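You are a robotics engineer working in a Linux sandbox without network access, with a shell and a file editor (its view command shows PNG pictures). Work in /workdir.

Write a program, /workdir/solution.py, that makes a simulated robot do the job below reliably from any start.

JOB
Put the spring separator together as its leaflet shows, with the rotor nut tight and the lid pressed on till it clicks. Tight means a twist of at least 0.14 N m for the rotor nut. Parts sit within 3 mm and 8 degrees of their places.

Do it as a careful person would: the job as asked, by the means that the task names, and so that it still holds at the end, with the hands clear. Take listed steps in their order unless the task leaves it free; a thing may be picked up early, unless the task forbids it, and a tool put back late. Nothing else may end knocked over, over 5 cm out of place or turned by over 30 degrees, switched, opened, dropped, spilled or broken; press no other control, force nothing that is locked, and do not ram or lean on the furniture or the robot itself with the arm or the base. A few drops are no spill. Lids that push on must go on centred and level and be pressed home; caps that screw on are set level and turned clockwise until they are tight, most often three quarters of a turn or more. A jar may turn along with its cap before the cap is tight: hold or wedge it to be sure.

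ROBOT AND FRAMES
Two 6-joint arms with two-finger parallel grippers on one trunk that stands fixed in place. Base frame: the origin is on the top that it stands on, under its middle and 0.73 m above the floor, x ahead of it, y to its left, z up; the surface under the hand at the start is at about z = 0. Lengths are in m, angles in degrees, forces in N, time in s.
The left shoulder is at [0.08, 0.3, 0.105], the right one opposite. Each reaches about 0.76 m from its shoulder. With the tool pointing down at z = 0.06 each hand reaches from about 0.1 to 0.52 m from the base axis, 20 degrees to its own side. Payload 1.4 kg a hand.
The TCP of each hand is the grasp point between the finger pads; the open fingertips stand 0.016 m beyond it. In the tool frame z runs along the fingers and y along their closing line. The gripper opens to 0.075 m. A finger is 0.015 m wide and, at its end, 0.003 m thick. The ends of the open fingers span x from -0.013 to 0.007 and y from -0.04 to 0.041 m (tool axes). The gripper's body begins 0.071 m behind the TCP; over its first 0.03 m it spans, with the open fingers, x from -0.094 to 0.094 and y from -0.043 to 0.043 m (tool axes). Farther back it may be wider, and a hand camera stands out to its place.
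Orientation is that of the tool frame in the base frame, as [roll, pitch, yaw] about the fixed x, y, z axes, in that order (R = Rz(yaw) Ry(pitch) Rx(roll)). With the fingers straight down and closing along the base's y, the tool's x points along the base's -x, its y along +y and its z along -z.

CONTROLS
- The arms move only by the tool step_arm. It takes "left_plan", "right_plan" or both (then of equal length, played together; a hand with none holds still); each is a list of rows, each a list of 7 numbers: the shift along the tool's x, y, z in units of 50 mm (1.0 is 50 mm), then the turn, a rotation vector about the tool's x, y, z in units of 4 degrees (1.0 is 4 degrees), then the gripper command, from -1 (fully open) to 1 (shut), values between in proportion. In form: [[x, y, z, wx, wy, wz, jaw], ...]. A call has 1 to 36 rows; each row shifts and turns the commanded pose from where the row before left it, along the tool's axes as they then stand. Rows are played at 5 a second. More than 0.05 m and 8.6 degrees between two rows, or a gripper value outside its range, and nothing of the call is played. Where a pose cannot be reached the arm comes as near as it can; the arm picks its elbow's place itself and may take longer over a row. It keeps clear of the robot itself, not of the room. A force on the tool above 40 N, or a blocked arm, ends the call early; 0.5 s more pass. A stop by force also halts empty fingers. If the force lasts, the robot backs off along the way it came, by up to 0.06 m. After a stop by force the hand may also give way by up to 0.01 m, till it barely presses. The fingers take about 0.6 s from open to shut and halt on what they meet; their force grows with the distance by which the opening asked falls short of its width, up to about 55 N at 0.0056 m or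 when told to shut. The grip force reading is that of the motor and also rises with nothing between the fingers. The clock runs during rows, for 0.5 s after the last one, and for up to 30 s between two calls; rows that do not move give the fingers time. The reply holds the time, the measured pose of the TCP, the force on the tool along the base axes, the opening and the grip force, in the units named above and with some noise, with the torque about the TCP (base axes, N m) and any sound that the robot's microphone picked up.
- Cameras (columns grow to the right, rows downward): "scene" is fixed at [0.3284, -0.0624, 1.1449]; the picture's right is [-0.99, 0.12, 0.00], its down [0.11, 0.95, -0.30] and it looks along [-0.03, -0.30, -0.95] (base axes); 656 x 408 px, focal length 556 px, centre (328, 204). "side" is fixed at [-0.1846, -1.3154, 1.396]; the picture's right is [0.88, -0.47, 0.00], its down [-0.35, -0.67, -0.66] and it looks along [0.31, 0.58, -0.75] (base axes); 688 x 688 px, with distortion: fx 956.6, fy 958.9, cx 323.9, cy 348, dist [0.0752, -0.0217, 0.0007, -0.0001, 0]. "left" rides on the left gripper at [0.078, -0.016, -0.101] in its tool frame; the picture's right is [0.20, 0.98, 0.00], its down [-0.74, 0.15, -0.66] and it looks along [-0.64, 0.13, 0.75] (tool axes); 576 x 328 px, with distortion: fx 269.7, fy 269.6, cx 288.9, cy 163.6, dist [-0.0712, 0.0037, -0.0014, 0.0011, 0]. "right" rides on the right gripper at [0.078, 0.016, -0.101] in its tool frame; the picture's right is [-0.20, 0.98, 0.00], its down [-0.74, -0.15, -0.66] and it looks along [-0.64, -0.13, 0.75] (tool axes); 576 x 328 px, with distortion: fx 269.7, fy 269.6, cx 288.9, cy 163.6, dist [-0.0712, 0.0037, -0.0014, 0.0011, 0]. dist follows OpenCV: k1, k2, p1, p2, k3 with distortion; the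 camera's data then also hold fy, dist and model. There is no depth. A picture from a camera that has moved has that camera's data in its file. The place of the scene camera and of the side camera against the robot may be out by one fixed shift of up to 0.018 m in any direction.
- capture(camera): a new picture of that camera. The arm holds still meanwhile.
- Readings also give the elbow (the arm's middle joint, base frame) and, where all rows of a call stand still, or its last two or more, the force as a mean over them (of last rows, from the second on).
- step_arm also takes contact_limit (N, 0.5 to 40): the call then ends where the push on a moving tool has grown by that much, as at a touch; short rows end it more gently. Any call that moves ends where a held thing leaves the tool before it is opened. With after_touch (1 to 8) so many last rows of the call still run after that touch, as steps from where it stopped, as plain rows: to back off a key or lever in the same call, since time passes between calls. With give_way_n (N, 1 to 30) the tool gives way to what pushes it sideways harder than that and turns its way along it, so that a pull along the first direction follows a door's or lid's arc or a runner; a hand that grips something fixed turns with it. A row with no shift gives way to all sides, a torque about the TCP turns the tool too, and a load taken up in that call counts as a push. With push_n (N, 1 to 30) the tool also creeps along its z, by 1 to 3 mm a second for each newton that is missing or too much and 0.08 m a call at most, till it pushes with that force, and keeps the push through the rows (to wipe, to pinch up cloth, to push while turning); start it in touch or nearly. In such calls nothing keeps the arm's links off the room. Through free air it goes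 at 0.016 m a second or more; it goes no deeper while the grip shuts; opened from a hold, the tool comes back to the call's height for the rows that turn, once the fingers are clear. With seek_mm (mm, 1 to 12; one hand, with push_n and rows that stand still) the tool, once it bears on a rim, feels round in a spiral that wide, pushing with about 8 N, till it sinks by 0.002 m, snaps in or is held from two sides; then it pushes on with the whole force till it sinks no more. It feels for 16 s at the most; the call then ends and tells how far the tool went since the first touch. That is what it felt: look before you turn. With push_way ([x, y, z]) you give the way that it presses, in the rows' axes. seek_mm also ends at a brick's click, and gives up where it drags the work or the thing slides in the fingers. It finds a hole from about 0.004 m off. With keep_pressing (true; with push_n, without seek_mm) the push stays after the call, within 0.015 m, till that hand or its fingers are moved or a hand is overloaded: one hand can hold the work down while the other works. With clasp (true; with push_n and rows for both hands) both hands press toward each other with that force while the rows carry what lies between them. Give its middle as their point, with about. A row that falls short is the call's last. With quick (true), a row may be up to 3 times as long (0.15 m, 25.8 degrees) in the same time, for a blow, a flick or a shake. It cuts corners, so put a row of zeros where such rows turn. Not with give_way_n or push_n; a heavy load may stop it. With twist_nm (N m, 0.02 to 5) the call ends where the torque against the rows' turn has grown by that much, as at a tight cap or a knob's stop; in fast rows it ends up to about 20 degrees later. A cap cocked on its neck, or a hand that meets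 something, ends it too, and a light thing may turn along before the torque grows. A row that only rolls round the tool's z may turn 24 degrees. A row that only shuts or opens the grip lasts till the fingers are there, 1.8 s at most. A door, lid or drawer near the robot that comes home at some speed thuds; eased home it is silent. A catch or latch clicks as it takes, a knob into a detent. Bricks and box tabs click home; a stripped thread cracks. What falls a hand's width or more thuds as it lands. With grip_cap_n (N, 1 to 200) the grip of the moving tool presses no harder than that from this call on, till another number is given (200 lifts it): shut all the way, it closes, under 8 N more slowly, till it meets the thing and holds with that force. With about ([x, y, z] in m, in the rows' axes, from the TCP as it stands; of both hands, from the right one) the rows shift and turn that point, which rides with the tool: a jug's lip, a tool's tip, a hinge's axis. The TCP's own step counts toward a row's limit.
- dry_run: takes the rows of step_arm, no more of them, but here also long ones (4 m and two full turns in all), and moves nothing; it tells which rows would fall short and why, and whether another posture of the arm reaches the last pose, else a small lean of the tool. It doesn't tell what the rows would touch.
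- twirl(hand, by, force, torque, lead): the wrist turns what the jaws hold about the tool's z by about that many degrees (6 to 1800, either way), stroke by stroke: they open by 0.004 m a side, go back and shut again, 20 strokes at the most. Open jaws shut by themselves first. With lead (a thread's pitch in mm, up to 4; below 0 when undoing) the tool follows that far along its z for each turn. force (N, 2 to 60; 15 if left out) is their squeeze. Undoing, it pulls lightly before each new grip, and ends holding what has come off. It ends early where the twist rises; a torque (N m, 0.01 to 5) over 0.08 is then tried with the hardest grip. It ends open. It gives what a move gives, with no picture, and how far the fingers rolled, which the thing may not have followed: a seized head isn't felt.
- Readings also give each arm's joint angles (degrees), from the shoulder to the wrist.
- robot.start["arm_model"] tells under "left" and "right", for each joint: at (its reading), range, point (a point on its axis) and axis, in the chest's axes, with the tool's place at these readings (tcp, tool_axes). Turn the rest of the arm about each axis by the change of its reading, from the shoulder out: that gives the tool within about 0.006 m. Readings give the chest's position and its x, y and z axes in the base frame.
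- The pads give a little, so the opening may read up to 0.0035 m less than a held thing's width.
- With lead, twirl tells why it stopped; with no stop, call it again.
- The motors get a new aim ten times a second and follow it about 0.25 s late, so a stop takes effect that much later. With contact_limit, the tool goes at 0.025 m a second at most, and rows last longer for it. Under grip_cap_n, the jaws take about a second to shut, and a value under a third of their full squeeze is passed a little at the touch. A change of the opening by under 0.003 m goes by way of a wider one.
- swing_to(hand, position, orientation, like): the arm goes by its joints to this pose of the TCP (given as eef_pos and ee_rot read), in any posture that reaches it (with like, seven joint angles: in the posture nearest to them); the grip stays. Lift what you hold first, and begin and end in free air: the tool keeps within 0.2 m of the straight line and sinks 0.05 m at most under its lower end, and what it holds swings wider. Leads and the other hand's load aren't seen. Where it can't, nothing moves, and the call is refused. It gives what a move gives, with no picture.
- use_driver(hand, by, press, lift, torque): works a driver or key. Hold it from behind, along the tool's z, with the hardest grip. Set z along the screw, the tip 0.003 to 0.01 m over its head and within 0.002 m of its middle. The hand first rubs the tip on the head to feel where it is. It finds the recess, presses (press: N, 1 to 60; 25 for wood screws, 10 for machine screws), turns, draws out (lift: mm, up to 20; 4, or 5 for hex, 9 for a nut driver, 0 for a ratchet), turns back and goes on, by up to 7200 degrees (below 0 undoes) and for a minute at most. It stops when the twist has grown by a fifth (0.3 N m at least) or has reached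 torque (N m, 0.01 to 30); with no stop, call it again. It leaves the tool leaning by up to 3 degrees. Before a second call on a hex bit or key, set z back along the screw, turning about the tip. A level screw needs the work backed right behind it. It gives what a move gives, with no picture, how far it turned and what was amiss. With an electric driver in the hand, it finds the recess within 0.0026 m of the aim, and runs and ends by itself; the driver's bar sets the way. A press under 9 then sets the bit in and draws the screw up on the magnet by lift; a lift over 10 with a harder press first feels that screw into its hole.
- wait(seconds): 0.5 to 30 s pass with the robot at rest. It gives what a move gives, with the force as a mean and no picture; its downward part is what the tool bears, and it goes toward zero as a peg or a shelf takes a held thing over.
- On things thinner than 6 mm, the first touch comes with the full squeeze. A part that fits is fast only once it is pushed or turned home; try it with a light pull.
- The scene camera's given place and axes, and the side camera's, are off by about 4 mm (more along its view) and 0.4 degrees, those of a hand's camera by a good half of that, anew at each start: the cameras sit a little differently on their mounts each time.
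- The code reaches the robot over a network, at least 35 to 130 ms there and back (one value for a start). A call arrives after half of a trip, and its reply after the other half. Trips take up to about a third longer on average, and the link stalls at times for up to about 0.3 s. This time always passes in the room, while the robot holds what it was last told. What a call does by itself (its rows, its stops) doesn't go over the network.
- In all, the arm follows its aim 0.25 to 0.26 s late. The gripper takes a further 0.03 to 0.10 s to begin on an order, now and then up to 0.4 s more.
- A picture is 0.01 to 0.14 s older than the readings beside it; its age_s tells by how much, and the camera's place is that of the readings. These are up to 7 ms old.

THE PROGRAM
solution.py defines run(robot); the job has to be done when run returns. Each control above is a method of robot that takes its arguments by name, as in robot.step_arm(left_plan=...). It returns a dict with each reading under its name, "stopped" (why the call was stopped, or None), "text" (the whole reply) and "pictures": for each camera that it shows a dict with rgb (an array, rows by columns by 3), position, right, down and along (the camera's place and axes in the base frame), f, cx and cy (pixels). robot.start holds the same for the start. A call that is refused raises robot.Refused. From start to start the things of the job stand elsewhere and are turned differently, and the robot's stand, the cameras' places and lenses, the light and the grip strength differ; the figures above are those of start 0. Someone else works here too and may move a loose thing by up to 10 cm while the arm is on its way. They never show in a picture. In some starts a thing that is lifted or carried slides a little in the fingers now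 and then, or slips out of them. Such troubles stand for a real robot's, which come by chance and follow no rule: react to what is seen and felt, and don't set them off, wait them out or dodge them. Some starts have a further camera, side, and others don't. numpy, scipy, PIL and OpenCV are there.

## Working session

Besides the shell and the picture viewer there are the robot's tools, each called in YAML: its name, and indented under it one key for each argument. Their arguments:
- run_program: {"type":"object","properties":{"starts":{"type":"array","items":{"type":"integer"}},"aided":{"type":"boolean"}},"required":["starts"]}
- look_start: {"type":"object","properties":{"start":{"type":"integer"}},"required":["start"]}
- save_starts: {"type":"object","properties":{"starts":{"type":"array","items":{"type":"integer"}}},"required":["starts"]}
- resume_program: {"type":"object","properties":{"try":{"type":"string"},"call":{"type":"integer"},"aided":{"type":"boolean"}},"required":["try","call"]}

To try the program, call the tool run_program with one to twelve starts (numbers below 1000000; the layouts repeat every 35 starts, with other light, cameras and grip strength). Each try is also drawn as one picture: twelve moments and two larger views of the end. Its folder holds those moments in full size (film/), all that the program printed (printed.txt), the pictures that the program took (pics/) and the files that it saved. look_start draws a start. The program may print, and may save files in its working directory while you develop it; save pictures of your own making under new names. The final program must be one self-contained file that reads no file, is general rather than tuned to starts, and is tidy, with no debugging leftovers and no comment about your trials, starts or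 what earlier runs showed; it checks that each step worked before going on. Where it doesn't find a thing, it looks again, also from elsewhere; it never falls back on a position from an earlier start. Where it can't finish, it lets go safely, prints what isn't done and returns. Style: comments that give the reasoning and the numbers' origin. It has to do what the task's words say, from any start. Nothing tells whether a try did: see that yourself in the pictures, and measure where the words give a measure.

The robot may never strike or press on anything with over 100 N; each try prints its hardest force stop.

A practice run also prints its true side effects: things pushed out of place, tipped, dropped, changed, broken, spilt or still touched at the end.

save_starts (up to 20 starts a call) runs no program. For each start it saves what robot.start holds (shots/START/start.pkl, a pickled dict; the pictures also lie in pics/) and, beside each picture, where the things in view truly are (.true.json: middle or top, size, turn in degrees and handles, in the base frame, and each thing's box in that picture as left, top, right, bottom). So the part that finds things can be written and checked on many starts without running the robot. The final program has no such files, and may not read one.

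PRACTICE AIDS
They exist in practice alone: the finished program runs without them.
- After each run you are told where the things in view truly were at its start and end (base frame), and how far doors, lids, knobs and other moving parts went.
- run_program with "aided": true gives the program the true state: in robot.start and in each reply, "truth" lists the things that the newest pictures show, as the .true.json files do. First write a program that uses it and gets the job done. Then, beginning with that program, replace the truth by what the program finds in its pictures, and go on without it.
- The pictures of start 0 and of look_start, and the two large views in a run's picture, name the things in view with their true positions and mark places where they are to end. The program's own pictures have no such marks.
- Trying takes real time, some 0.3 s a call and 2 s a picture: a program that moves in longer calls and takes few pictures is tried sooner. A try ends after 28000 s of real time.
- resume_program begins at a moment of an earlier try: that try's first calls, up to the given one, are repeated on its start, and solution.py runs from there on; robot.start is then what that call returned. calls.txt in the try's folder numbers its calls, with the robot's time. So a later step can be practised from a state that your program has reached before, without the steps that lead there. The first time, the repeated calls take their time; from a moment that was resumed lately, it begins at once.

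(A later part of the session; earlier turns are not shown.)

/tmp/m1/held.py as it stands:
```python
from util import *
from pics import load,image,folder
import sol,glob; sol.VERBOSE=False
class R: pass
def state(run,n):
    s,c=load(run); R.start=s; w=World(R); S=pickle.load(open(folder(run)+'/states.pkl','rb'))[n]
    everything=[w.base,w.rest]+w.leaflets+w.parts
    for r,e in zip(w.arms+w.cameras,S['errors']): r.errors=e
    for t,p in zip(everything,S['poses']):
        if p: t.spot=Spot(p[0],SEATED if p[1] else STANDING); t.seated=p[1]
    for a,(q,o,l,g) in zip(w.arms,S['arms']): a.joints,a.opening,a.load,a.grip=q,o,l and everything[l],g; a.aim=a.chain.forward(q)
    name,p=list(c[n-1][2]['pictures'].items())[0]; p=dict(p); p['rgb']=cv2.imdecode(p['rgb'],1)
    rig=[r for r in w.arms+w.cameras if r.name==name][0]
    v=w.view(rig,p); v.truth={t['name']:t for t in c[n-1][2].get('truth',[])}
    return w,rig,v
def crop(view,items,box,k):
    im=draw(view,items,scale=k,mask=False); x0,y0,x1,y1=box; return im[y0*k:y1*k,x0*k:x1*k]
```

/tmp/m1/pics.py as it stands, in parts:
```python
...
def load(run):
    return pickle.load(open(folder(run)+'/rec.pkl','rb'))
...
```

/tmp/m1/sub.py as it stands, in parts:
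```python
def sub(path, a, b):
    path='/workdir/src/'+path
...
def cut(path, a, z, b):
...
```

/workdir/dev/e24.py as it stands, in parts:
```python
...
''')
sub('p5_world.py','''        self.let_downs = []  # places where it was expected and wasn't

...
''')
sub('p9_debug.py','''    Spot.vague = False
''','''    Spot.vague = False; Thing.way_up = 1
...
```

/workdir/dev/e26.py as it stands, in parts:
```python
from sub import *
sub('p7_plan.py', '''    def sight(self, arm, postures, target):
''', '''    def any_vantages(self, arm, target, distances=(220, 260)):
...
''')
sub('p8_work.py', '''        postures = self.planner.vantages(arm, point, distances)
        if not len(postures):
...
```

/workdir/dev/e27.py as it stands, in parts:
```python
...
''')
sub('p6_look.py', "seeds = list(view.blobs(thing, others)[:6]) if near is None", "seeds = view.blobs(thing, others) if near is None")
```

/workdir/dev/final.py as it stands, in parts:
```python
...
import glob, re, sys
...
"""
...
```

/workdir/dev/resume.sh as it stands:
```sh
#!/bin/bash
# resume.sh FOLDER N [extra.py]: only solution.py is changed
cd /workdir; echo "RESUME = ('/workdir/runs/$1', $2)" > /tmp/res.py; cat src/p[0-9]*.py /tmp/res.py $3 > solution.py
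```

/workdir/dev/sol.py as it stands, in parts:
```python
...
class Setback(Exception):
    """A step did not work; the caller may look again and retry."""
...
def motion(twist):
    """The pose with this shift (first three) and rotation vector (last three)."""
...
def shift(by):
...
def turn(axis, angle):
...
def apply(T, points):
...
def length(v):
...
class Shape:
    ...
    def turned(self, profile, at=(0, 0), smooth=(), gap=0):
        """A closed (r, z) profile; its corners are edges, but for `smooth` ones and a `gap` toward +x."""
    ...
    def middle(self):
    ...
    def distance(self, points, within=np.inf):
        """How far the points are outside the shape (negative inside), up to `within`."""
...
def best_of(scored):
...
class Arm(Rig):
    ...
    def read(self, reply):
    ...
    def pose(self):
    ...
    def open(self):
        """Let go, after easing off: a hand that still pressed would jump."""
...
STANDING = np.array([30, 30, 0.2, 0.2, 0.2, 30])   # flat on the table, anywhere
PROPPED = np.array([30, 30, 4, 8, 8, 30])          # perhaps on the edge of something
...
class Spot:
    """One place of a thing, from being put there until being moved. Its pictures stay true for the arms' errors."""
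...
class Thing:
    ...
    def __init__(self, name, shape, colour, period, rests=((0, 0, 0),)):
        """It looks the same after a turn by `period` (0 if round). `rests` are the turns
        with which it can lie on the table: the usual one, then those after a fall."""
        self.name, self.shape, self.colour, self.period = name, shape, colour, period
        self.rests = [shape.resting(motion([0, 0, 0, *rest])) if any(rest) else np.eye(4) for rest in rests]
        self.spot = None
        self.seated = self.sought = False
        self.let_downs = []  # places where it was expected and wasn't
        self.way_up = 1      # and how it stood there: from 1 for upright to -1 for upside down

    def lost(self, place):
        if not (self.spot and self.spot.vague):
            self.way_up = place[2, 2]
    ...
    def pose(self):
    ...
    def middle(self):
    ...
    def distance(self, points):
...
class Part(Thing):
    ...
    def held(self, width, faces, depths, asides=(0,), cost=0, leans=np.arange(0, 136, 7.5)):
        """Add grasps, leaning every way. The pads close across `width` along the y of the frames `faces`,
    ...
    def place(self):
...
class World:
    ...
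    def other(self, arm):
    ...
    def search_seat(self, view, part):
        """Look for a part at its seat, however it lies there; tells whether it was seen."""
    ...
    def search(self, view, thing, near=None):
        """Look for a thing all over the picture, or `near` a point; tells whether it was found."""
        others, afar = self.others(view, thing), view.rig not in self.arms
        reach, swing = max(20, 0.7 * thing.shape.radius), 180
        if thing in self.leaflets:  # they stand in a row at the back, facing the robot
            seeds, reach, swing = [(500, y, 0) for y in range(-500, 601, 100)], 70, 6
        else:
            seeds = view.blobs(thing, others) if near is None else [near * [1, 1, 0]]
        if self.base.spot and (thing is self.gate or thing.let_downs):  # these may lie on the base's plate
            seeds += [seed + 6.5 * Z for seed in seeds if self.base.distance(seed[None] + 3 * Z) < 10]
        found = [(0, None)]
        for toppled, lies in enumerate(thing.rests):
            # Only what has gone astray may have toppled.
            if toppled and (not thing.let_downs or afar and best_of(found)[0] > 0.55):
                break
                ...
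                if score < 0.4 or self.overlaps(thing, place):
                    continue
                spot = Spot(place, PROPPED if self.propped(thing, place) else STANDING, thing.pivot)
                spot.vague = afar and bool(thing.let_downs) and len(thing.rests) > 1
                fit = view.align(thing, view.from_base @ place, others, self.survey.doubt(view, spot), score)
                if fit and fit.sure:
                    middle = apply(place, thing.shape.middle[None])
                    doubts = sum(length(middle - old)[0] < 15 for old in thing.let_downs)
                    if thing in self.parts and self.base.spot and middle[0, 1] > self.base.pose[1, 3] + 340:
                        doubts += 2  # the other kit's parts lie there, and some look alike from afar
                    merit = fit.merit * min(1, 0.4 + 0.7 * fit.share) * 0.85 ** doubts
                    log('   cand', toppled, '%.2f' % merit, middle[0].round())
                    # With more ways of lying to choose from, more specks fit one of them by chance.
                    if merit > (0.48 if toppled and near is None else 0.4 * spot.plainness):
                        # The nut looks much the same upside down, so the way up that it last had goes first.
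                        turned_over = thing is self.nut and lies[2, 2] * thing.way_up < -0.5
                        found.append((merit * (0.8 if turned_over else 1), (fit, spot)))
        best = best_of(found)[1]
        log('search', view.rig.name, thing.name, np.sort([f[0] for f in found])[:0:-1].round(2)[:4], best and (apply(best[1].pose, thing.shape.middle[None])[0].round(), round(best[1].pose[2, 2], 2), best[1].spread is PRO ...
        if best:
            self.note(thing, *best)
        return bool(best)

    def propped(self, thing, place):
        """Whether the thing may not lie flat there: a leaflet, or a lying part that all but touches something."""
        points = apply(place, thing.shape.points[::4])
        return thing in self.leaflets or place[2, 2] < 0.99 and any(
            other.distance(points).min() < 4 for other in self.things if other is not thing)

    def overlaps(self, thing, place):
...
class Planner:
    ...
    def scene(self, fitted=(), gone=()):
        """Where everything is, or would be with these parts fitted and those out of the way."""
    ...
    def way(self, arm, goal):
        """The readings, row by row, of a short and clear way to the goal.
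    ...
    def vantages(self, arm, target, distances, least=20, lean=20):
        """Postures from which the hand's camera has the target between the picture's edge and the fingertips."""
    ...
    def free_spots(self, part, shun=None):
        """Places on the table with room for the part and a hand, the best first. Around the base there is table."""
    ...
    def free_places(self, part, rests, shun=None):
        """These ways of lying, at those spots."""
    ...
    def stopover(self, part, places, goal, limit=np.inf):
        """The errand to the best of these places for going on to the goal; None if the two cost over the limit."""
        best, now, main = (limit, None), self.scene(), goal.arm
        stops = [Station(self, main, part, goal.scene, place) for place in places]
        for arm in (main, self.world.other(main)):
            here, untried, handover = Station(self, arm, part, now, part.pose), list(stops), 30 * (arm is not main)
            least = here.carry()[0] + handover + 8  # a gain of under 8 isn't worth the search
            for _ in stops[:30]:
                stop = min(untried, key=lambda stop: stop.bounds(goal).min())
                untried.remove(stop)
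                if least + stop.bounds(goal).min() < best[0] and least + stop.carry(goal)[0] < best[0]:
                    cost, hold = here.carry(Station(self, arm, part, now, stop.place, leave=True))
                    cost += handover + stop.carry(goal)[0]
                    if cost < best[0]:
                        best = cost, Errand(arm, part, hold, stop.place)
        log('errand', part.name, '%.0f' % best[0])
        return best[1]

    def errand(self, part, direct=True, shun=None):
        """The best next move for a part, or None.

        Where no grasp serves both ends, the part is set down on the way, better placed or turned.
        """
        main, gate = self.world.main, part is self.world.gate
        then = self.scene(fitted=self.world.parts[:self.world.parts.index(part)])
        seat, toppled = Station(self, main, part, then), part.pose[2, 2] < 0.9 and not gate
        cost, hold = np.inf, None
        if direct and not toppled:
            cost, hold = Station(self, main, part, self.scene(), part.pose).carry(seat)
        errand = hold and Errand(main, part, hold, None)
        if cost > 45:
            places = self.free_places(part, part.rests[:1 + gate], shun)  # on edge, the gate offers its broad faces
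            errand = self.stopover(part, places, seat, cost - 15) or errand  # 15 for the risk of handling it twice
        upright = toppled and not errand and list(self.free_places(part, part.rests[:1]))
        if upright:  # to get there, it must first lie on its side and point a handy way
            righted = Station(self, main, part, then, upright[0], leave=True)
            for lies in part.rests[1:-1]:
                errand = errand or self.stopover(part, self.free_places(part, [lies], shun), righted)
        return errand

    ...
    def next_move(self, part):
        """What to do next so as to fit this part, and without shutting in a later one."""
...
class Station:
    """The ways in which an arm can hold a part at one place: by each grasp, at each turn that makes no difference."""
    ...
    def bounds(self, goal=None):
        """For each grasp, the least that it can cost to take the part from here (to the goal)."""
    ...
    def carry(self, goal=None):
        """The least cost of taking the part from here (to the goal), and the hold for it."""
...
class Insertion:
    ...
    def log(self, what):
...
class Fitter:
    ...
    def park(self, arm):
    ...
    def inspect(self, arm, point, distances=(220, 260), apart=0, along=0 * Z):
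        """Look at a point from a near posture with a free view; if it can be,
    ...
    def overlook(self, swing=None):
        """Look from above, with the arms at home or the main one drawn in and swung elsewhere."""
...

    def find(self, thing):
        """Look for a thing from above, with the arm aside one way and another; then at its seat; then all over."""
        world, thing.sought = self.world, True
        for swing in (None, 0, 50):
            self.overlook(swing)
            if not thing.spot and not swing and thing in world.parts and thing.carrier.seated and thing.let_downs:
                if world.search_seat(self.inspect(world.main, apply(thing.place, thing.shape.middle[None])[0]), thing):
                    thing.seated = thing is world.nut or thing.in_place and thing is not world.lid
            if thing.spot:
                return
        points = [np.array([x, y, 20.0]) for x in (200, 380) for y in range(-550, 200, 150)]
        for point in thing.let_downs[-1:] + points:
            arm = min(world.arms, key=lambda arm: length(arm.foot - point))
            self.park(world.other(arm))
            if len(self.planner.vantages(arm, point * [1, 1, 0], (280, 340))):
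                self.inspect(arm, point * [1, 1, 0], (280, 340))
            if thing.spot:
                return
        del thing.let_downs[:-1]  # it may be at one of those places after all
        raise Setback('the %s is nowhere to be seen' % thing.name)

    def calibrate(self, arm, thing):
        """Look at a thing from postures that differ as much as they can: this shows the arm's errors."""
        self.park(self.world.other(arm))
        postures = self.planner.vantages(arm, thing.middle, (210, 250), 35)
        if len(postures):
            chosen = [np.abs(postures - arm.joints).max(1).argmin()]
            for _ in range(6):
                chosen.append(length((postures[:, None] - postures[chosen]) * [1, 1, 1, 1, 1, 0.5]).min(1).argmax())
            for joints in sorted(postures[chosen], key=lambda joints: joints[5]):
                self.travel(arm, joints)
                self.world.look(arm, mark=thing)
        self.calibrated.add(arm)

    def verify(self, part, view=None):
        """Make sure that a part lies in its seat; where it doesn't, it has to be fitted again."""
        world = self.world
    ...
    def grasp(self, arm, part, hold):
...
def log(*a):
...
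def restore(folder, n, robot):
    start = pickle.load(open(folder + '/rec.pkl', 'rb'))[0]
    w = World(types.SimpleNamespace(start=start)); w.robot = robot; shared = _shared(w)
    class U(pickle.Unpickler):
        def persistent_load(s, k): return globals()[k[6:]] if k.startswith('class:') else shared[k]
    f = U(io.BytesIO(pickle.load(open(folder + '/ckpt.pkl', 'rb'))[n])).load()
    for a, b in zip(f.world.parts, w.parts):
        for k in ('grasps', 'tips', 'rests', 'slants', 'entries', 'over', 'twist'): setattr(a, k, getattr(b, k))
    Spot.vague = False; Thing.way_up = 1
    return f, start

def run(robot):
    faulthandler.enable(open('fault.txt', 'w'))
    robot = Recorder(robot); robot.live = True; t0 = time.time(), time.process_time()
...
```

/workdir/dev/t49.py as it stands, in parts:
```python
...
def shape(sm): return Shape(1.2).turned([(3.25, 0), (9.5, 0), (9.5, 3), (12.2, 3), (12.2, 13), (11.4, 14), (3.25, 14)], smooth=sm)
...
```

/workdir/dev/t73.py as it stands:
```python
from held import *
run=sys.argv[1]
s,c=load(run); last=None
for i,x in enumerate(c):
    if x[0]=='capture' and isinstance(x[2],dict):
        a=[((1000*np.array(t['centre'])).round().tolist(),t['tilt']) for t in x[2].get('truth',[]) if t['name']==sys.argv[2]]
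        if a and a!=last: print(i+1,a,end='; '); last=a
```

```bash
cd /workdir/dev; export OMP_NUM_THREADS=1 OPENBLAS_NUM_THREADS=1; cat > e28.py <<'E'
from sub import *
sub('p5_world.py', '''upside down

    def lost(''', '''upside down
        self.hunches = []    # the merits and places of fits that were too poor to believe

    def lost(''')
sub('p6_look.py', '''                    if thing in self.parts and self.base.spot and middle[0, 1] > self.base.pose[1, 3] + 340:
                        doubts += 2  # the other kit's parts lie there, and some look alike from afar
''', '''                    if thing in self.parts and thing is not self.drum and self.by_other_kit(middle):
                        doubts += 2  # some of its parts look like the small ones of this kit
''')
sub('p6_look.py', '''                        found.append((merit * (0.8 if turned_over else 1), (fit, spot)))
''', '''                        found.append((merit * (0.8 if turned_over else 1), (fit, spot)))
                    else:
                        thing.hunches.append((merit, middle[0]))
''')
sub('p6_look.py', '''    def propped(self, thing, place):
        """Whether the thing may not lie flat there: a leaflet, or a lying part that all but touches something."""
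        points = apply(place, thing.shape.points[::4])
        return thing in self.leaflets or place[2, 2] < 0.99 and any(
            other.distance(points).min() < 4 for other in self.things if other is not thing)
''', '''    def by_other_kit(self, points):
        """Whether any of the points is as far to the left of the base as the other kit's parts lie."""
        return self.base.spot and points[:, 1].max() > self.base.pose[1, 3] + 340

    def propped(self, thing, place):
        """Whether the thing may not lie flat there: a leaflet, or a lying part that all but touches something."""
        points = apply(place, thing.shape.points[::4])
        return thing in self.leaflets or place[2, 2] < 0.99 and (self.by_other_kit(points) or any(
            other.distance(points).min() < 4 for other in self.things if other is not thing))
''')
sub('p6_look.py', '''        if thing in self.leaflets:
            return any(other.spot and length(other.middle - middle) < 400 for other in self.leaflets)
''', '''        if thing in self.leaflets:  # one stands behind the base, the other to the left of it
            return self.base.spot and middle[1] < self.base.pose[1, 3] - 250 or any(
                other.spot and length(other.middle - middle) < 400 for other in self.leaflets)
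''')
cut('p8_work.py', '    def find(self, thing):', '    def calibrate(', '''    def find(self, thing):
        """Look for a thing from above, with the arm aside one way and another; then at its seat; then from near."""
        world, thing.sought, thing.hunches = self.world, True, []
        for swing in (None, 0, 50):
            self.overlook(swing)
            if not thing.spot and not swing and thing in world.parts and thing.carrier.seated and thing.let_downs:
                if world.search_seat(self.inspect(world.main, apply(thing.place, thing.shape.middle[None])[0]), thing):
                    thing.seated = thing is world.nut or thing.in_place and thing is not world.lid
            if thing.spot:
                return
        for point, hunch in self.leads(thing):
            arm = min(world.arms, key=lambda arm: length(arm.foot - point))
            distances = (220, 260) if hunch else (280, 340)
            self.park(world.other(arm))
            if len(self.planner.vantages(arm, point, distances)):
                log('lead', arm.name, point.round(), hunch)
                view = self.inspect(arm, point, distances)
                if thing.spot or hunch and world.search(view, thing, point):
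                    return
        del thing.let_downs[:-1]  # it may be at one of those places after all
        raise Setback('the %s is nowhere to be seen' % thing.name)

    @staticmethod
    def leads(thing):
        """Where to look, and whether on a hunch: at fair likenesses, at its last place, all over, and at poor ones."""
        grid = [np.array([x, y, 0]) for x in (200, 380) for y in range(-550, 201, 150)]
        for least, points in ((0.4, thing.let_downs[-1:] + grid), (0.3, [])):
            for _ in range(3):
                merit, best = best_of(thing.hunches + [(0, None)])
                if merit > least:
                    yield best, True
                    thing.hunches = [hunch for hunch in thing.hunches if length(hunch[1] - best) > 30]
            for point in points:
                yield point * [1, 1, 0], False

''')
sub('p9_debug.py', "    Spot.vague = False; Thing.way_up = 1\n", """    Spot.vague = False; Thing.way_up = 1
    for t in [f.world.base, f.world.rest] + f.world.leaflets + f.world.parts: t.hunches = []
    for t in f.world.leaflets:
        if t.spot and t.middle[1] < f.world.base.pose[1, 3] - 250: t.spot = None
""")
E
python3 e28.py; cat ../src/p[0-9]*.py > sol.py
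cat > stop.py <<'E'
_adv = Fitter.advance
def _stop(s):
    w = s.world
    if STOP(w): print('stopped early for the test'); return False
    return _adv(s)
Fitter.advance = _stop
E
(cat stop.py; echo "STOP = lambda w: w.nut.seated") > /tmp/x.py; ./resume.sh 042_start400 125 /tmp/x.py; cd ..; python3 -c "import ast;ast.parse(open('solution.py').read())"
```

```text
(no output)
```

resume_program:
  try: "042_start400"
  call: 125
  aided: true

```text
start 400: the program ran to its end; ended at 703 s after 173 calls; force stops 0; side effects: none; picture: runs/043_start400/film.png
truly, at the start (base frame, m): catch cup middle [0.465, -0.116, 0.028], turned -157.0 degrees; orange rotor middle [0.276, 0.071, 0.013], turned -131.0 degrees; separator drum middle [0.406, 0.109, 0.031], turned 110.0 degrees; chute gate middle [0.225, -0.258, 0.006], turned 48.0 degrees; feed hopper middle [0.427, -0.275, 0.023], turned 54.0 degrees; rotor nut middle [0.589, 0.131, 0.007], turned 46.0 degrees; drum lid middle [0.119, -0.143, 0.014], turned 157.0 degrees; thumb nut middle [0.383, 0.283, 0.007], turned 90.0 degrees; thumb nut middle [0.373, 0.353, 0.007], turned 90.0 degrees; press bridge middle [0.463, 0.318, 0.006], turned -86.0 degrees; palm knob middle [0.283, 0.328, 0.015], turned 90.0 degrees; gate rest middle [0.238, -0.152, 0.007], turned 0.0 degrees; brass die middle [0.243, 0.473, 0.008], turned -84.0 degrees; spring separator leaflet middle [0.632, -0.122, 0.133], turned -90.0 degrees; hand press leaflet middle [0.632, 0.488, 0.133], turned -90.0 degrees; return spring middle [0.358, 0.638, 0.025], turned 90.0 degrees
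truly, at the end (base frame, m): catch cup middle [0.348, -0.18, 0.034], turned -141.0 degrees; orange rotor middle [0.348, -0.082, 0.086], turned -90.0 degrees; separator drum middle [0.406, 0.109, 0.031], turned 110.0 degrees; chute gate middle [0.225, -0.258, 0.006], turned 48.0 degrees; feed hopper middle [0.427, -0.275, 0.023], turned 54.0 degrees; rotor nut middle [0.348, -0.082, 0.112], turned 146.0 degrees; drum lid middle [0.119, -0.143, 0.014], turned 157.0 degrees; brass die middle [0.243, 0.473, 0.008], turned -84.0 degrees; return spring middle [0.358, 0.638, 0.025], turned 90.0 degrees; return spring middle [0.343, 0.708, 0.025], turned 160.0 degrees; palm knob middle [0.283, 0.328, 0.015], turned 90.0 degrees; press ram middle [0.448, 0.673, 0.045], turned -95.0 degrees; thumb nut middle [0.383, 0.283, 0.007], turned 90.0 degrees
Setback: there is no way to grasp the rotor nut
Setback: the rotor nut slipped out
Setback: the rotor nut wants a second look
Setback: the rotor nut wants a second look
Setback: the rotor nut slipped out
Setback: the nut is the other way up
Setback: the rotor nut wants a second look
stopped early for the test
Not fitted: rotor nut, drum, chute gate, lid, hopper
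calls 298 real 677 cpu 188 rss 239
```

```bash
cd /workdir/runs; grep -n "ERRAND\|SETBACK\|REPLY\|^search.*array\|^shove\|^lead\|way up" 043_start400/log.txt | cut -c1-170; cd ../dev; python3 t73.py 43s400 'rotor nut' | tail -22;  (cat stop.py; echo "STOP = lambda w: w.drum.seated or len(w.robot.calls) > 420") > /tmp/x.py; ./resume.sh 042_start407 258 /tmp/x.py
```

```text
112:search scene rotor nut [0.55 0.49] (array([553.,  85.,  12.]), np.float64(0.0), True)
119:shove rotor nut inf None
122:SETBACK there is no way to grasp the rotor nut 
351:lead left [204.  51.  12.] True
371:search left rotor nut [0.57] (array([204.,  46.,  12.]), np.float64(0.0), False)
374:ERRAND right rotor nut (array([ 340., -320.,    0.]), np.float64(0.0)) w 24.2 gap 40.2 down 0.87 cam 136 t 319.3
382:ERRAND right rotor nut (array([ 340., -320.,    0.]), np.float64(0.0)) w 24.2 gap 40.2 down 0.87 cam 136 t 347.6
392:  way up 0.4200065239196093 0.25
395:REPLY stopped in row 9 (right hand): the held thing left the tool; the commanded pose is now the measured one {'stopped in row 9 (right hand)': 'the held thing left t
396:SETBACK the rotor nut slipped out 
411:search scene rotor nut [0.71] (array([276., -65.,   7.]), np.float64(1.0), False)
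415:ERRAND right rotor nut seat w 24.2 gap 40.2 down 0.99 cam 107 t 380.0
421:search right rotor nut [0.51 0.5 ] (array([277., -66.,   7.]), np.float64(-1.0), False)
426:ERRAND right rotor nut (array([ 344., -326.,   12.]), np.float64(0.0)) w 24.2 gap 40.2 down 0.71 cam -15 t 388.4
431:SETBACK the rotor nut wants a second look 
435:ERRAND right rotor nut (array([ 344., -326.,   12.]), np.float64(0.0)) w 24.2 gap 40.2 down 0.71 cam -15 t 408.2
442:ERRAND right rotor nut (array([ 344., -326.,   12.]), np.float64(0.0)) w 24.2 gap 40.2 down 0.71 cam -16 t 427.3
450:  way up 0.25 0.25
455:  way up 0.43895847862471576 0.3821770604188861
461:ERRAND right rotor nut (array([220.,   0.,   0.]), np.float64(0.0)) w 24.2 gap 40.2 down 0.71 cam 144 t 465.5
466:SETBACK the rotor nut wants a second look 
469:ERRAND right rotor nut (array([220.,   0.,   0.]), np.float64(0.0)) w 24.2 gap 40.2 down 0.71 cam 144 t 476.5
476:ERRAND right rotor nut (array([220.,   0.,   0.]), np.float64(0.0)) w 24.2 gap 40.2 down 0.71 cam 144 t 484.2
484:  way up 0.3509963890097569 0.25
487:REPLY stopped in row 8 (right hand): the held thing left the tool; the commanded pose is now the measured one {'stopped in row 8 (right hand)': 'the held thing left t
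488:SETBACK the rotor nut slipped out 
503:search scene rotor nut [0.73] (array([ 343., -347.,    7.]), np.float64(1.0), False)
508:ERRAND right rotor nut seat w 24.2 gap 40.2 down 0.99 cam 107 t 509.0
514:search right rotor nut [0.47 0.44] (array([ 343., -345.,    7.]), np.float64(1.0), False)
517:ERRAND right rotor nut seat w 24.2 gap 40.2 down 0.99 cam 107 t 515.9
524:  way up 0.25 0.37541924210231203
525:SETBACK the nut is the other way up 
530:  way up 0.25 0.25
536:ERRAND right rotor nut (array([ 344., -326.,   12.]), np.float64(0.0)) w 24.2 gap 40.2 down 0.71 cam -15 t 544.5
541:SETBACK the rotor nut wants a second look 
545:ERRAND right rotor nut (array([ 344., -326.,   12.]), np.float64(0.0)) w 24.2 gap 40.2 down 0.71 cam -15 t 561.3
553:ERRAND right rotor nut (array([ 344., -326.,   12.]), np.float64(0.0)) w 24.2 gap 40.2 down 0.71 cam -15 t 577.9
562:  way up 0.25 0.25
567:  way up 0.4459008424580534 0.3919894426107151
573:ERRAND right rotor nut (array([ 340., -320.,    0.]), np.float64(0.0)) w 24.2 gap 40.2 down 0.79 cam 140 t 615.2
581:  way up 0.44553718745447396 0.25
586:  way up 0.5857999057456376 0.25
591:ERRAND right rotor nut seat w 24.2 gap 40.2 down 0.99 cam 107 t 642.1
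598:  way up 0.5974234266130514 0.25
603:  way up 0.551763985858668 0.25
127 [([198.0, 45.0, 13.0], 90)]; 160 [([198.0, 42.0, 37.0], 89)]; 166 [([270.0, -70.0, 7.0], 180)]; 181 [([269.0, -74.0, 31.0], 179)]; 183 [([336.0, -324.0, 42.0], 104)]; 190 [([331.0, -328.0, 13.0], 90)]; 201 [([327.0, -329.0, 38.0], 90)]; 207 [([334.0, -349.0, 7.0], 180)]; 221 [([334.0, -349.0, 36.0], 180)]; 223 [([474.0, -185.0, 40.0], 180)]; 230 [([474.0, -185.0, 7.0], 180)]; 241 [([472.0, -184.0, 30.0], 179)]; 243 [([337.0, -327.0, 42.0], 104)]; 249 [([327.0, -331.0, 12.0], 90)]; 256 [([323.0, -332.0, 38.0], 90)]; 258 [([336.0, -324.0, 43.0], 22)]; 264 [([334.0, -327.0, 7.0], 0)]; 271 [([334.0, -327.0, 33.0], 0)]; 273 [([349.0, -82.0, 136.0], 1)]; 276 [([347.0, -82.0, 121.0], 1)]; 297 [([348.0, -82.0, 112.0], 0)]; 
```

resume_program:
  try: "042_start407"
  call: 258
  aided: true

```text
start 407: the program ran to its end; ended at 1609 s after 185 calls; force stops 0; side effects: none; picture: runs/044_start407/film.png
truly, at the start (base frame, m): catch cup middle [0.376, -0.136, 0.028], turned -85.0 degrees; orange rotor middle [0.256, 0.125, 0.013], turned -91.0 degrees; separator drum middle [0.394, -0.015, 0.031], turned 92.0 degrees; chute gate middle [0.381, -0.317, 0.006], turned 108.0 degrees; feed hopper middle [0.193, -0.361, 0.023], turned -144.0 degrees; rotor nut middle [0.176, -0.145, 0.007], turned 87.0 degrees; drum lid middle [0.046, -0.117, 0.014], turned -179.0 degrees; press bridge middle [0.413, 0.268, 0.006], turned -86.0 degrees; thumb nut middle [0.323, 0.303, 0.007], turned 90.0 degrees; palm knob middle [0.233, 0.278, 0.015], turned 90.0 degrees; spring separator leaflet middle [0.58, -0.169, 0.133], turned -91.0 degrees; hand press leaflet middle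 [0.582, 0.438, 0.133], turned -90.0 degrees; gate rest middle [0.188, -0.202, 0.007], turned 0.0 degrees; brass die middle [0.193, 0.423, 0.008], turned -84.0 degrees; press ram middle [0.398, 0.623, 0.045], turned -95.0 degrees
truly, at the end (base frame, m): catch cup middle [0.298, -0.231, 0.034], turned -82.0 degrees; orange rotor middle [0.298, -0.132, 0.086], turned -90.0 degrees; separator drum middle [0.439, 0.202, 0.033], turned 163.0 degrees; chute gate middle [0.381, -0.317, 0.006], turned 108.0 degrees; feed hopper middle [0.193, -0.361, 0.023], turned -144.0 degrees; rotor nut middle [0.298, -0.132, 0.106], turned 64.0 degrees; drum lid middle [0.046, -0.117, 0.014], turned -179.0 degrees; return spring middle [0.308, 0.588, 0.025], turned 90.0 degrees; brass die middle [0.193, 0.423, 0.008], turned -84.0 degrees; press ram middle [0.398, 0.623, 0.045], turned -95.0 degrees; palm knob middle [0.233, 0.278, 0.015], turned 90.0 degrees; thumb nut middle [0.323, 0.303, 0.007], turned 90.0 degrees; thumb nut middle [0.329, 0.238, 0.007], turned 92.0 degrees; gate rest middle [0.188, -0.202, 0.007], turned 0.0 degrees; press bridge middle [0.413, 0.268, 0.006], turned -86.0 degrees
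Setback: there is no way to grasp the drum
Setback: there is no way to grasp the drum
Setback: there is no way to grasp the drum
Setback: the drum is nowhere to be seen
Setback: there is no way to grasp the drum
stopped early for the test
Not fitted: drum, chute gate, lid, hopper
calls 443 real 1865 cpu 782 rss 259
```

```bash
cd /workdir/runs; grep -n "ERRAND\|SETBACK\|REPLY\|^search.*array\|^shove\|^lead\|^errand" 044_start407/log.txt | cut -c1-150 | head -70; echo; awk '/^lead.*True/{f=1;print;next} /^lead|^CKPT/{f=0} f&&/cand/{if($3>m)m=$3} f&&/^search.*drum/{print "   best",m; m=0}' 044_start407/log.txt | head -60
```

```text
58:search right leaflet [0.41 0.4 ] (array([583., 425., 132.]), np.float64(1.0), True)
85:lead left [439. 207.  31.] True
93:search left drum [0.61] (array([447., 199.,  31.]), np.float64(-0.0), True)
95:errand drum inf
96:errand drum inf
97:errand drum inf
98:errand drum inf
99:errand drum inf
100:errand drum inf
101:SETBACK there is no way to grasp the drum 
173:lead left [444. 203.   0.] False
180:search left drum [0.57] (array([453., 201.,  31.]), np.float64(-0.0), True)
182:errand drum inf
183:errand drum inf
184:errand drum inf
185:errand drum inf
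186:errand drum inf
187:errand drum inf
188:SETBACK there is no way to grasp the drum 
263:lead left [439. 205.   0.] False
272:search left drum [0.51] (array([443., 204.,  31.]), np.float64(-0.0), True)
274:errand drum inf
275:errand drum inf
276:errand drum inf
277:errand drum inf
278:errand drum inf
279:errand drum inf
280:SETBACK there is no way to grasp the drum 
354:lead left [439. 205.   0.] False
365:lead right [ 200 -550    0] False
370:lead right [ 200 -400    0] False
377:lead right [ 200 -250    0] False
382:lead right [ 200 -100    0] False
388:lead left [200  50   0] False
393:lead left [200 200   0] False
403:lead right [ 380 -550    0] False
408:lead right [ 380 -400    0] False
413:lead right [ 380 -250    0] False
420:lead right [ 380 -100    0] False
430:lead left [380  50   0] False
437:lead left [380 200   0] False
446:lead left [453. 197.  31.] True
459:lead left [552.  15.  31.] True
465:SETBACK the drum is nowhere to be seen 
538:lead left [439. 205.   0.] False
546:lead right [ 200 -550    0] False
551:lead right [ 200 -400    0] False
556:lead right [ 200 -250    0] False
562:lead right [ 200 -100    0] False
568:lead left [200  50   0] False
573:lead left [200 200   0] False
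580:lead right [ 380 -550    0] False
585:lead right [ 380 -400    0] False
591:lead right [ 380 -250    0] False
598:lead right [ 380 -100    0] False
608:lead left [380  50   0] False
614:search left drum [0.5] (array([456., 199.,  31.]), np.float64(-0.0), True)
616:errand drum inf
617:errand drum inf
618:errand drum inf
619:errand drum inf
620:errand drum inf
621:errand drum inf
622:SETBACK there is no way to grasp the drum 
694:lead left [436. 199.   0.] False
702:lead right [ 200 -550    0] False
707:lead right [ 200 -400    0] False
712:lead right [ 200 -250    0] False
717:lead right [ 200 -100    0] False
723:lead left [200  50   0] False

lead left [439. 207.  31.] True
   best 0.61
lead left [453. 197.  31.] True
   best 0.29
   best 0.29
lead left [552.  15.  31.] True
   best 0
   best 0
lead left [442. 200.  31.] True
   best 0.38
   best 0.39
```

```bash
cd /workdir/dev; export OMP_NUM_THREADS=1 OPENBLAS_NUM_THREADS=1; N=$(sed -n '94p' ../runs/044_start407/log.txt | awk '{print $2}'); echo $N; cat > t81.py <<E
import sys, time
from sol import *
import sol
f, start = restore('/workdir/runs/044_start407', $N, types.SimpleNamespace())
w, P = f.world, f.planner
d = w.drum; print(d.pose.round(2), w.base.pose[:3,3], [l.spot and l.middle for l in w.leaflets])
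print('chute', apply(d.pose, np.array([[72,0,37.]])))
L = w.arms[1]
def test(name, gone=()):
    t=time.time(); s = Station(P, L, d, P.scene(gone=gone), d.pose); c,h = s.carry()
    print(name, 'rough ok', np.isfinite(s.rough).any(1).sum(), 'cost', c, h and (h.grasp.width, (d.pose@h.turned@h.grasp.pose)[:3,2:].round(2).T), '%.1f s'%(time.time()-t)); return s
s=test('all')
test('no leaflets', w.leaflets)
b=w.base.spot.pose.copy(); w.base.spot.pose=shift(200*Y)@b
test('no floor', [w.base]); test('neither', [w.base]+w.leaflets)
w.base.spot.pose=b
E
timeout 200 python3 t81.py
```

```text
274Traceback (most recent call last):
  File "/workdir/dev/t81.py", line 6, in <module>
    d = w.drum; print(d.pose.round(2), w.base.pose[:3,3], [l.spot and l.middle for l in w.leaflets])
                      ^^^^^^
  File "/workdir/dev/sol.py", line 985, in pose
    return self.spot.pose
           ^^^^^^^^^^^^^^
AttributeError: 'NoneType' object has no attribute 'pose'
```

```bash
cd /workdir/dev; export OMP_NUM_THREADS=1 OPENBLAS_NUM_THREADS=1; python3 - <<'E'
s=open('t81.py').read()
s=s.replace("d = w.drum;","""d = w.drum
S = pickle.load(open('/workdir/runs/044_start407/states.pkl','rb'))
best = min(((length(apply(p, d.shape.middle[None])[0]-d.let_downs[-1]) + 0, p) for p in [shift(d.let_downs[-1]*[1,1,0]) @ turn(Z, 0)]), key=lambda x: x[0])
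from held import state
import held
w2, rig, v = held.state('44s407', 274); w2.drum.let_downs=[np.zeros(3)]; w2.search(v, w2.drum, np.array([439,207,31.])); d.spot = Spot(w2.drum.pose, PROPPED)
pass;""")
open('t81.py','w').write(s)
E
timeout 250 python3 t81.py
```

```text
[[ -0.93  -0.22   0.3  464.25]
 [  0.3    0.06   0.95 163.75]
 [ -0.23   0.97   0.01  40.99]
 [  0.     0.     0.     1.  ]] [ 296.29 -131.28    0.11] [array([ 583.88, -168.35,  125.24]), array([579.23, 430.22, 133.59])]
chute [[408.7  220.44  25.05]]
all rough ok 7 cost 16.446544314303395 (21.5, array([[  0.22,  -0.06,  -0.97],
       [404.13, 221.55,  34.23]])) 0.0 s
no leaflets rough ok 7 cost 16.446544314303395 (21.5, array([[  0.22,  -0.06,  -0.97],
       [404.13, 221.55,  34.23]])) 0.0 s
no floor rough ok 7 cost 16.446544314303395 (21.5, array([[  0.22,  -0.06,  -0.97],
       [404.13, 221.55,  34.23]])) 0.0 s
neither rough ok 7 cost 16.446544314303395 (21.5, array([[  0.22,  -0.06,  -0.97],
       [404.13, 221.55,  34.23]])) 0.0 s
```

```bash
cd /workdir/dev; export OMP_NUM_THREADS=1 OPENBLAS_NUM_THREADS=1; python3 - <<'E'
s=open('t81.py').read()
s=s[:s.index('def test')]+'''
print(P.free_spots(d))
then = P.scene(fitted=w.parts[:3]); M = w.main
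here = Station(P, L, d, P.scene(), d.pose)
seat = Station(P, M, d, then)
upright = list(P.free_places(d, d.rests[:1]))
ups = [Station(P, M, d, then, u, leave=True) for u in upright]
print('up[0]', upright[0][:3,3], ups[0].carry()[0])
t=time.time()
for k in (0,1,2):
  for pl in P.free_places(d, [d.rests[k]]):
    a = here.carry(Station(P, L, d, P.scene(), pl, leave=True))[0]
    if a < np.inf:
        st = Station(P, M, d, then, pl)
        print(k, apply(pl, d.shape.middle[None])[0].round(), 'chute dir', pl[:2,0].round(1), 'left %.0f' % a, 'main pick %.0f' % st.carry()[0], 'seat %.0f' % st.carry(seat)[0], 'up0 %.0f' % st.carry(ups[0])[0], 'any up %.0f' % min(st.carry(u)[0] for u in ups[::2]))
print(time.time()-t)
'''
open('t81.py','w').write(s)
E
timeout 280 python3 t81.py
```

```text
[[ -0.93  -0.22   0.3  464.25]
 [  0.3    0.06   0.95 163.75]
 [ -0.23   0.97   0.01  40.99]
 [  0.     0.     0.     1.  ]] [ 296.29 -131.28    0.11] [array([ 583.88, -168.35,  125.24]), array([579.23, 430.22, 133.59])]
chute [[408.7  220.44  25.05]]
[array([160.,   0.,   0.]), array([240.,  40.,   0.]), array([320.,  40.,   0.]), array([400.,   0.,   0.]), array([ 300., -380.,    0.])]
up[0] [128.   0.   0.] 5.0
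0 [160.   0.  31.] chute dir [1. 0.] left 78 main pick 5 seat 18 up0 10 any up 10
0 [160.   0.  31.] chute dir [0.9 0.5] left 83 main pick 5 seat 19 up0 10 any up 10
0 [160.   0.  31.] chute dir [0.5 0.9] left 80 main pick 5 seat 21 up0 10 any up 10
0 [240.  40.  31.] chute dir [0.9 0.5] left 79 main pick 6 seat 24 up0 12 any up 12
0 [240.  40.  31.] chute dir [0.5 0.9] left 75 main pick 6 seat 25 up0 12 any up 12
0 [240.  40.  31.] chute dir [0. 1.] left 75 main pick 6 seat 24 up0 12 any up 12
0 [320.  40.  31.] chute dir [0.9 0.5] left 74 main pick 7 seat 27 up0 13 any up 13
0 [320.  40.  31.] chute dir [0.5 0.9] left 74 main pick 7 seat 27 up0 13 any up 13
0 [320.  40.  31.] chute dir [0. 1.] left 73 main pick 7 seat 27 up0 13 any up 13
0 [320.  40.  31.] chute dir [-0.5  0.9] left 76 main pick 7 seat 26 up0 13 any up 13
0 [400.   0.  31.] chute dir [0.9 0.5] left 74 main pick 7 seat 32 up0 13 any up 13
0 [400.   0.  31.] chute dir [0.5 0.9] left 73 main pick 7 seat 32 up0 13 any up 13
0 [400.   0.  31.] chute dir [0. 1.] left 73 main pick 7 seat 32 up0 13 any up 13
0 [400.   0.  31.] chute dir [-0.5  0.9] left 88 main pick 8 seat 29 up0 15 any up 15
0 [ 300. -380.   31.] chute dir [1. 0.] left 81 main pick 5 seat 18 up0 10 any up 10
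1 [160.   0.  31.] chute dir [1. 0.] left 64 main pick 15 seat inf up0 inf any up 72
1 [160.   0.  31.] chute dir [0.8 0.5] left 23 main pick 15 seat inf up0 inf any up 72
1 [160.   0.  31.] chute dir [0.5 0.8] left 23 main pick 15 seat inf up0 inf any up 72
1 [160.   0.  31.] chute dir [-0.  1.] left 23 main pick 15 seat inf up0 inf any up 72
1 [160.   0.  31.] chute dir [-0.5  0.8] left 23 main pick 15 seat inf up0 inf any up 72
1 [160.   0.  31.] chute dir [-0.8  0.5] left 23 main pick 16 seat inf up0 inf any up 80
1 [160.  -0.  31.] chute dir [-0.8 -0.5] left 28 main pick 22 seat inf up0 inf any up 81
1 [160.  -0.  31.] chute dir [ 0.8 -0.5] left 91 main pick 16 seat inf up0 inf any up 73
1 [240.  40.  31.] chute dir [0.8 0.5] left 24 main pick 16 seat inf up0 inf any up 74
1 [240.  40.  31.] chute dir [0.5 0.8] left 23 main pick 16 seat inf up0 inf any up 62
1 [240.  40.  31.] chute dir [-0.  1.] left 23 main pick 16 seat inf up0 inf any up 75
1 [240.  40.  31.] chute dir [-0.5  0.8] left 23 main pick 16 seat inf up0 inf any up 73
1 [240.  40.  31.] chute dir [-0.8  0.5] left 23 main pick 15 seat inf up0 inf any up 72
1 [240.  40.  31.] chute dir [-1. -0.] left 23 main pick 16 seat inf up0 inf any up 73
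1 [240.  40.  31.] chute dir [-0.8 -0.5] left 23 main pick 17 seat inf up0 inf any up 76
1 [320.  40.  31.] chute dir [1. 0.] left 91 main pick 16 seat inf up0 inf any up 80
1 [320.  40.  31.] chute dir [0.8 0.5] left 30 main pick 16 seat inf up0 inf any up inf
1 [320.  40.  31.] chute dir [0.5 0.8] left 23 main pick 16 seat inf up0 inf any up inf
1 [320.  40.  31.] chute dir [-0.  1.] left 23 main pick 16 seat inf up0 inf any up inf
1 [320.  40.  31.] chute dir [-0.5  0.8] left 23 main pick 16 seat inf up0 inf any up 76
1 [320.  40.  31.] chute dir [-0.8  0.5] left 23 main pick 16 seat inf up0 inf any up 72
1 [320.  40.  31.] chute dir [-1. -0.] left 23 main pick 17 seat inf up0 inf any up 76
1 [320.  40.  31.] chute dir [-0.8 -0.5] left 23 main pick 17 seat inf up0 inf any up 76
1 [320.  40.  31.] chute dir [-0.5 -0.8] left 34 main pick 17 seat inf up0 inf any up 65
1 [400.   0.  31.] chute dir [0.8 0.5] left 38 main pick 18 seat inf up0 inf any up 71
1 [400.   0.  31.] chute dir [0.5 0.8] left 25 main pick 16 seat inf up0 inf any up inf
1 [400.   0.  31.] chute dir [-0.  1.] left 23 main pick 17 seat inf up0 inf any up inf
1 [400.   0.  31.] chute dir [-0.5  0.8] left 23 main pick 18 seat inf up0 inf any up 83
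1 [400.   0.  31.] chute dir [-0.8  0.5] left 23 main pick 16 seat inf up0 inf any up 73
1 [400.   0.  31.] chute dir [-1. -0.] left 23 main pick 17 seat inf up0 inf any up 76
1 [400.  -0.  31.] chute dir [-0.8 -0.5] left 25 main pick 17 seat inf up0 inf any up 76
1 [400.   0.  31.] chute dir [-0.5 -0.8] left 42 main pick 50 seat inf up0 inf any up 59
11.03233551979065
```

```bash
cd /workdir/dev; export OMP_NUM_THREADS=1 OPENBLAS_NUM_THREADS=1; python3 - <<'E'
s=open('t81.py').read()
s=s[:s.index('print(P.free_spots')]+'''
sol.VERBOSE=2; print(d.let_downs)
then = P.scene(fitted=w.parts[:3]); M = w.main
t=time.time(); e=P.errand(d, False); print(e and (e.arm.name, e.stop[:3,3]), time.time()-t)
pose=d.pose.copy(); rng=np.random.default_rng(0)
for i in range(12):
    tw=rng.normal(size=6)*[1.5,1.5,1.5,2,2,2]
    d.spot=Spot(pose@motion(tw),PROPPED)
    s=Station(P, L, d, P.scene(), d.pose); print(tw.round(1), 'chute z %.1f'%apply(d.pose, np.array([[72,0,37.]]))[0,2], np.isfinite(s.rough).any(1).sum(), '%.0f'%s.carry()[0])
'''
open('t82.py','w').write(s)
E
timeout 280 python3 t82.py
```

```text
[[ -0.93  -0.22   0.3  464.25]
 [  0.3    0.06   0.95 163.75]
 [ -0.23   0.97   0.01  40.99]
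 [  0.     0.     0.     1.  ]] [ 296.29 -131.28    0.11] [array([ 583.88, -168.35,  125.24]), array([579.23, 430.22, 133.59])]
chute [[408.7  220.44  25.05]]
[array([365.22, -50.17, 187.91]), array([444.13, 202.9 ,  34.03])]
errand drum inf
errand drum inf
errand drum inf
None 5.608768939971924
[ 0.2 -0.2  1.   0.2 -1.1  0.7] chute z 25.7 7 16
[ 2.   1.4 -1.1 -2.5 -1.2  0.1] chute z 27.9 8 17
[-3.5 -0.3 -1.9 -1.5 -1.1 -0.6] chute z 25.8 7 17
[ 0.6  1.6 -0.2  2.7 -1.3  0.7] chute z 25.7 9 17
[ 1.4  0.1 -1.1 -1.8 -0.9  0.4] chute z 26.7 8 17
[-1.5 -0.3 -0.2  1.1  0.4  0.7] chute z 25.2 8 16
[-1.  -0.2  1.2  3.  -2.5  3. ] chute z 27.2 7 18
[ 2.   1.2  0.4 -0.6  2.9  3.9] chute z 30.6 7 16
[ 2.7  2.   0.5 -2.4 -0.   1.3] chute z 29.5 8 17
[-1.9  0.6  0.6  1.4 -2.4 -1.3] chute z 23.9 8 17
[-0.7 -1.8  2.6 -1.   0.7 -0.5] chute z 23.4 7 17
[ 2.4  2.   1.  -4.4  0.1  1.4] chute z 30.9 9 18
```

```bash
cd /workdir/dev; export OMP_NUM_THREADS=1 OPENBLAS_NUM_THREADS=1; python3 - <<'E'
s=open('t81.py').read()
s=s[:s.index('print(P.free_spots')]+'''
then = P.scene(fitted=w.parts[:3]); M = w.main
seat = Station(P, M, d, then); here = Station(P, L, d, P.scene(), d.pose)
stops=[Station(P, M, d, then, pl) for pl in P.free_places(d, d.rests[:1])]
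stops.sort(key=lambda s: s.bounds(seat).min())
print([(i, int(min(s.bounds(seat).min(),999)), int(min(here.carry(Station(P, L, d, P.scene(), s.place, leave=True))[0],999))) for i,s in enumerate(stops)])
'''
open('t82.py','w').write(s)
E
timeout 280 python3 t82.py | tail -1
```

```text
[(0, 16, 999), (1, 16, 999), (2, 16, 999), (3, 16, 999), (4, 16, 999), (5, 16, 999), (6, 16, 999), (7, 16, 999), (8, 16, 999), (9, 16, 999), (10, 16, 999), (11, 16, 999), (12, 16, 999), (13, 16, 999), (14, 16, 999), (15, 16, 999), (16, 16, 999), (17, 16, 999), (18, 16, 999), (19, 16, 999), (20, 16, 999), (21, 16, 999), (22, 16, 999), (23, 16, 999), (24, 16, 999), (25, 16, 999), (26, 16, 999), (27, 16, 999), (28, 17, 999), (29, 17, 999), (30, 17, 999), (31, 17, 999), (32, 17, 999), (33, 17, 999), (34, 17, 77), (35, 17, 999), (36, 17, 999), (37, 18, 81), (38, 18, 999), (39, 18, 999), (40, 18, 82), (41, 20, 999), (42, 20, 79), (43, 21, 999), (44, 21, 999), (45, 22, 999), (46, 23, 78), (47, 24, 75), (48, 25, 74), (49, 26, 76), (50, 26, 999), (51, 26, 73), (52, 26, 74), (53, 26, 74), (54, 29, 88), (55, 29, 999), (56, 32, 73), (57, 32, 73), (58, 32, 999), (59, 32, 73)]
```

```bash
cd /workdir/dev; export OMP_NUM_THREADS=1 OPENBLAS_NUM_THREADS=1; cat > e29.py <<'E'
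from sub import *
sub('p7_plan.py', '''            for _ in stops[:30]:
                stop = min(''', '''            while untried and (len(stops) - len(untried) < 30 or best[0] == np.inf):  # the rest only at need
                stop = min(''')
sub('p7_plan.py', '''        upright = toppled and not errand and list(self.free_places(part, part.rests[:1]))
        if upright:  # to get there, it must first lie on its side and point a handy way
            righted = Station(self, main, part, then, upright[0], leave=True)
            for lies in part.rests[1:-1]:
''', '''        # To be stood upright, a toppled part may first have to lie on its side and point a handy way.
        uprights = list(self.free_places(part, part.rests[:1])) if toppled else []
        for upright in uprights[:12:3]:
            righted = Station(self, main, part, then, upright, leave=True)
            for lies in part.rests[1:-1]:
''')
E
python3 e29.py; cat ../src/p[0-9]*.py > sol.py; python3 - <<'E'
s=open('t81.py').read()
s=s[:s.index('print(P.free_spots')]+'''
sol.VERBOSE=2
t=time.time(); e=P.next_move(d); print(e.arm.name, e.stop.round(1), e.hold.grasp.width, time.time()-t)
# toppled drums and nuts all over: is there a plan, and how long does it take
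sol.VERBOSE=False; rng=np.random.default_rng(1)
for x,y,k in ((380,120,1),(250,130,2),(430,60,3),(200,60,3)):
    lies=d.rests[k]; m=apply(lies,d.shape.middle[None])[0]*[1,1,0]
    d.spot=Spot(shift([x,y,0])@turn(Z,rng.uniform(0,360))@shift(-m)@lies,STANDING); t=time.time()
    e=P.errand(d); print(x,y,k,e and (e.arm.name,e.stop[2,2].round(1)),'%.0f s'%(time.time()-t),flush=True)
'''
open('t82.py','w').write(s)
E
timeout 150 python3 t82.py | tail -12; python3 final.py write; cd ..; grep -n "log(\|checkpoint\|truth\|pickle" solution.py
```

```text
 [ -0.23   0.97   0.01  40.99]
 [  0.     0.     0.     1.  ]] [ 296.29 -131.28    0.11] [array([ 583.88, -168.35,  125.24]), array([579.23, 430.22, 133.59])]
chute [[408.7  220.44  25.05]]
errand drum 126
left [[  1.   0.   0. 128.]
 [  0.   1.   0.   0.]
 [  0.   0.   1.   0.]
 [  0.   0.   0.   1.]] 21.5 5.3494157791137695
380 120 1 ('right', np.float64(1.0)) 7 s
250 130 2 ('right', np.float64(1.0)) 7 s
430 60 3 ('left', np.float64(-0.0)) 9 s
200 60 3 ('right', np.float64(-0.0)) 11 s
2327 lines; longest 120
306:# Colours as log(red / green), log(blue / green) and log(green), each less the
380:        return np.log(cv2.GaussianBlur(self.rgb, (0, 0), 0.6) + 20)
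384:        red, green, blue = np.moveaxis(np.log(cv2.GaussianBlur(self.rgb, (0, 0), 0.9) + 8), -1, 0)
```

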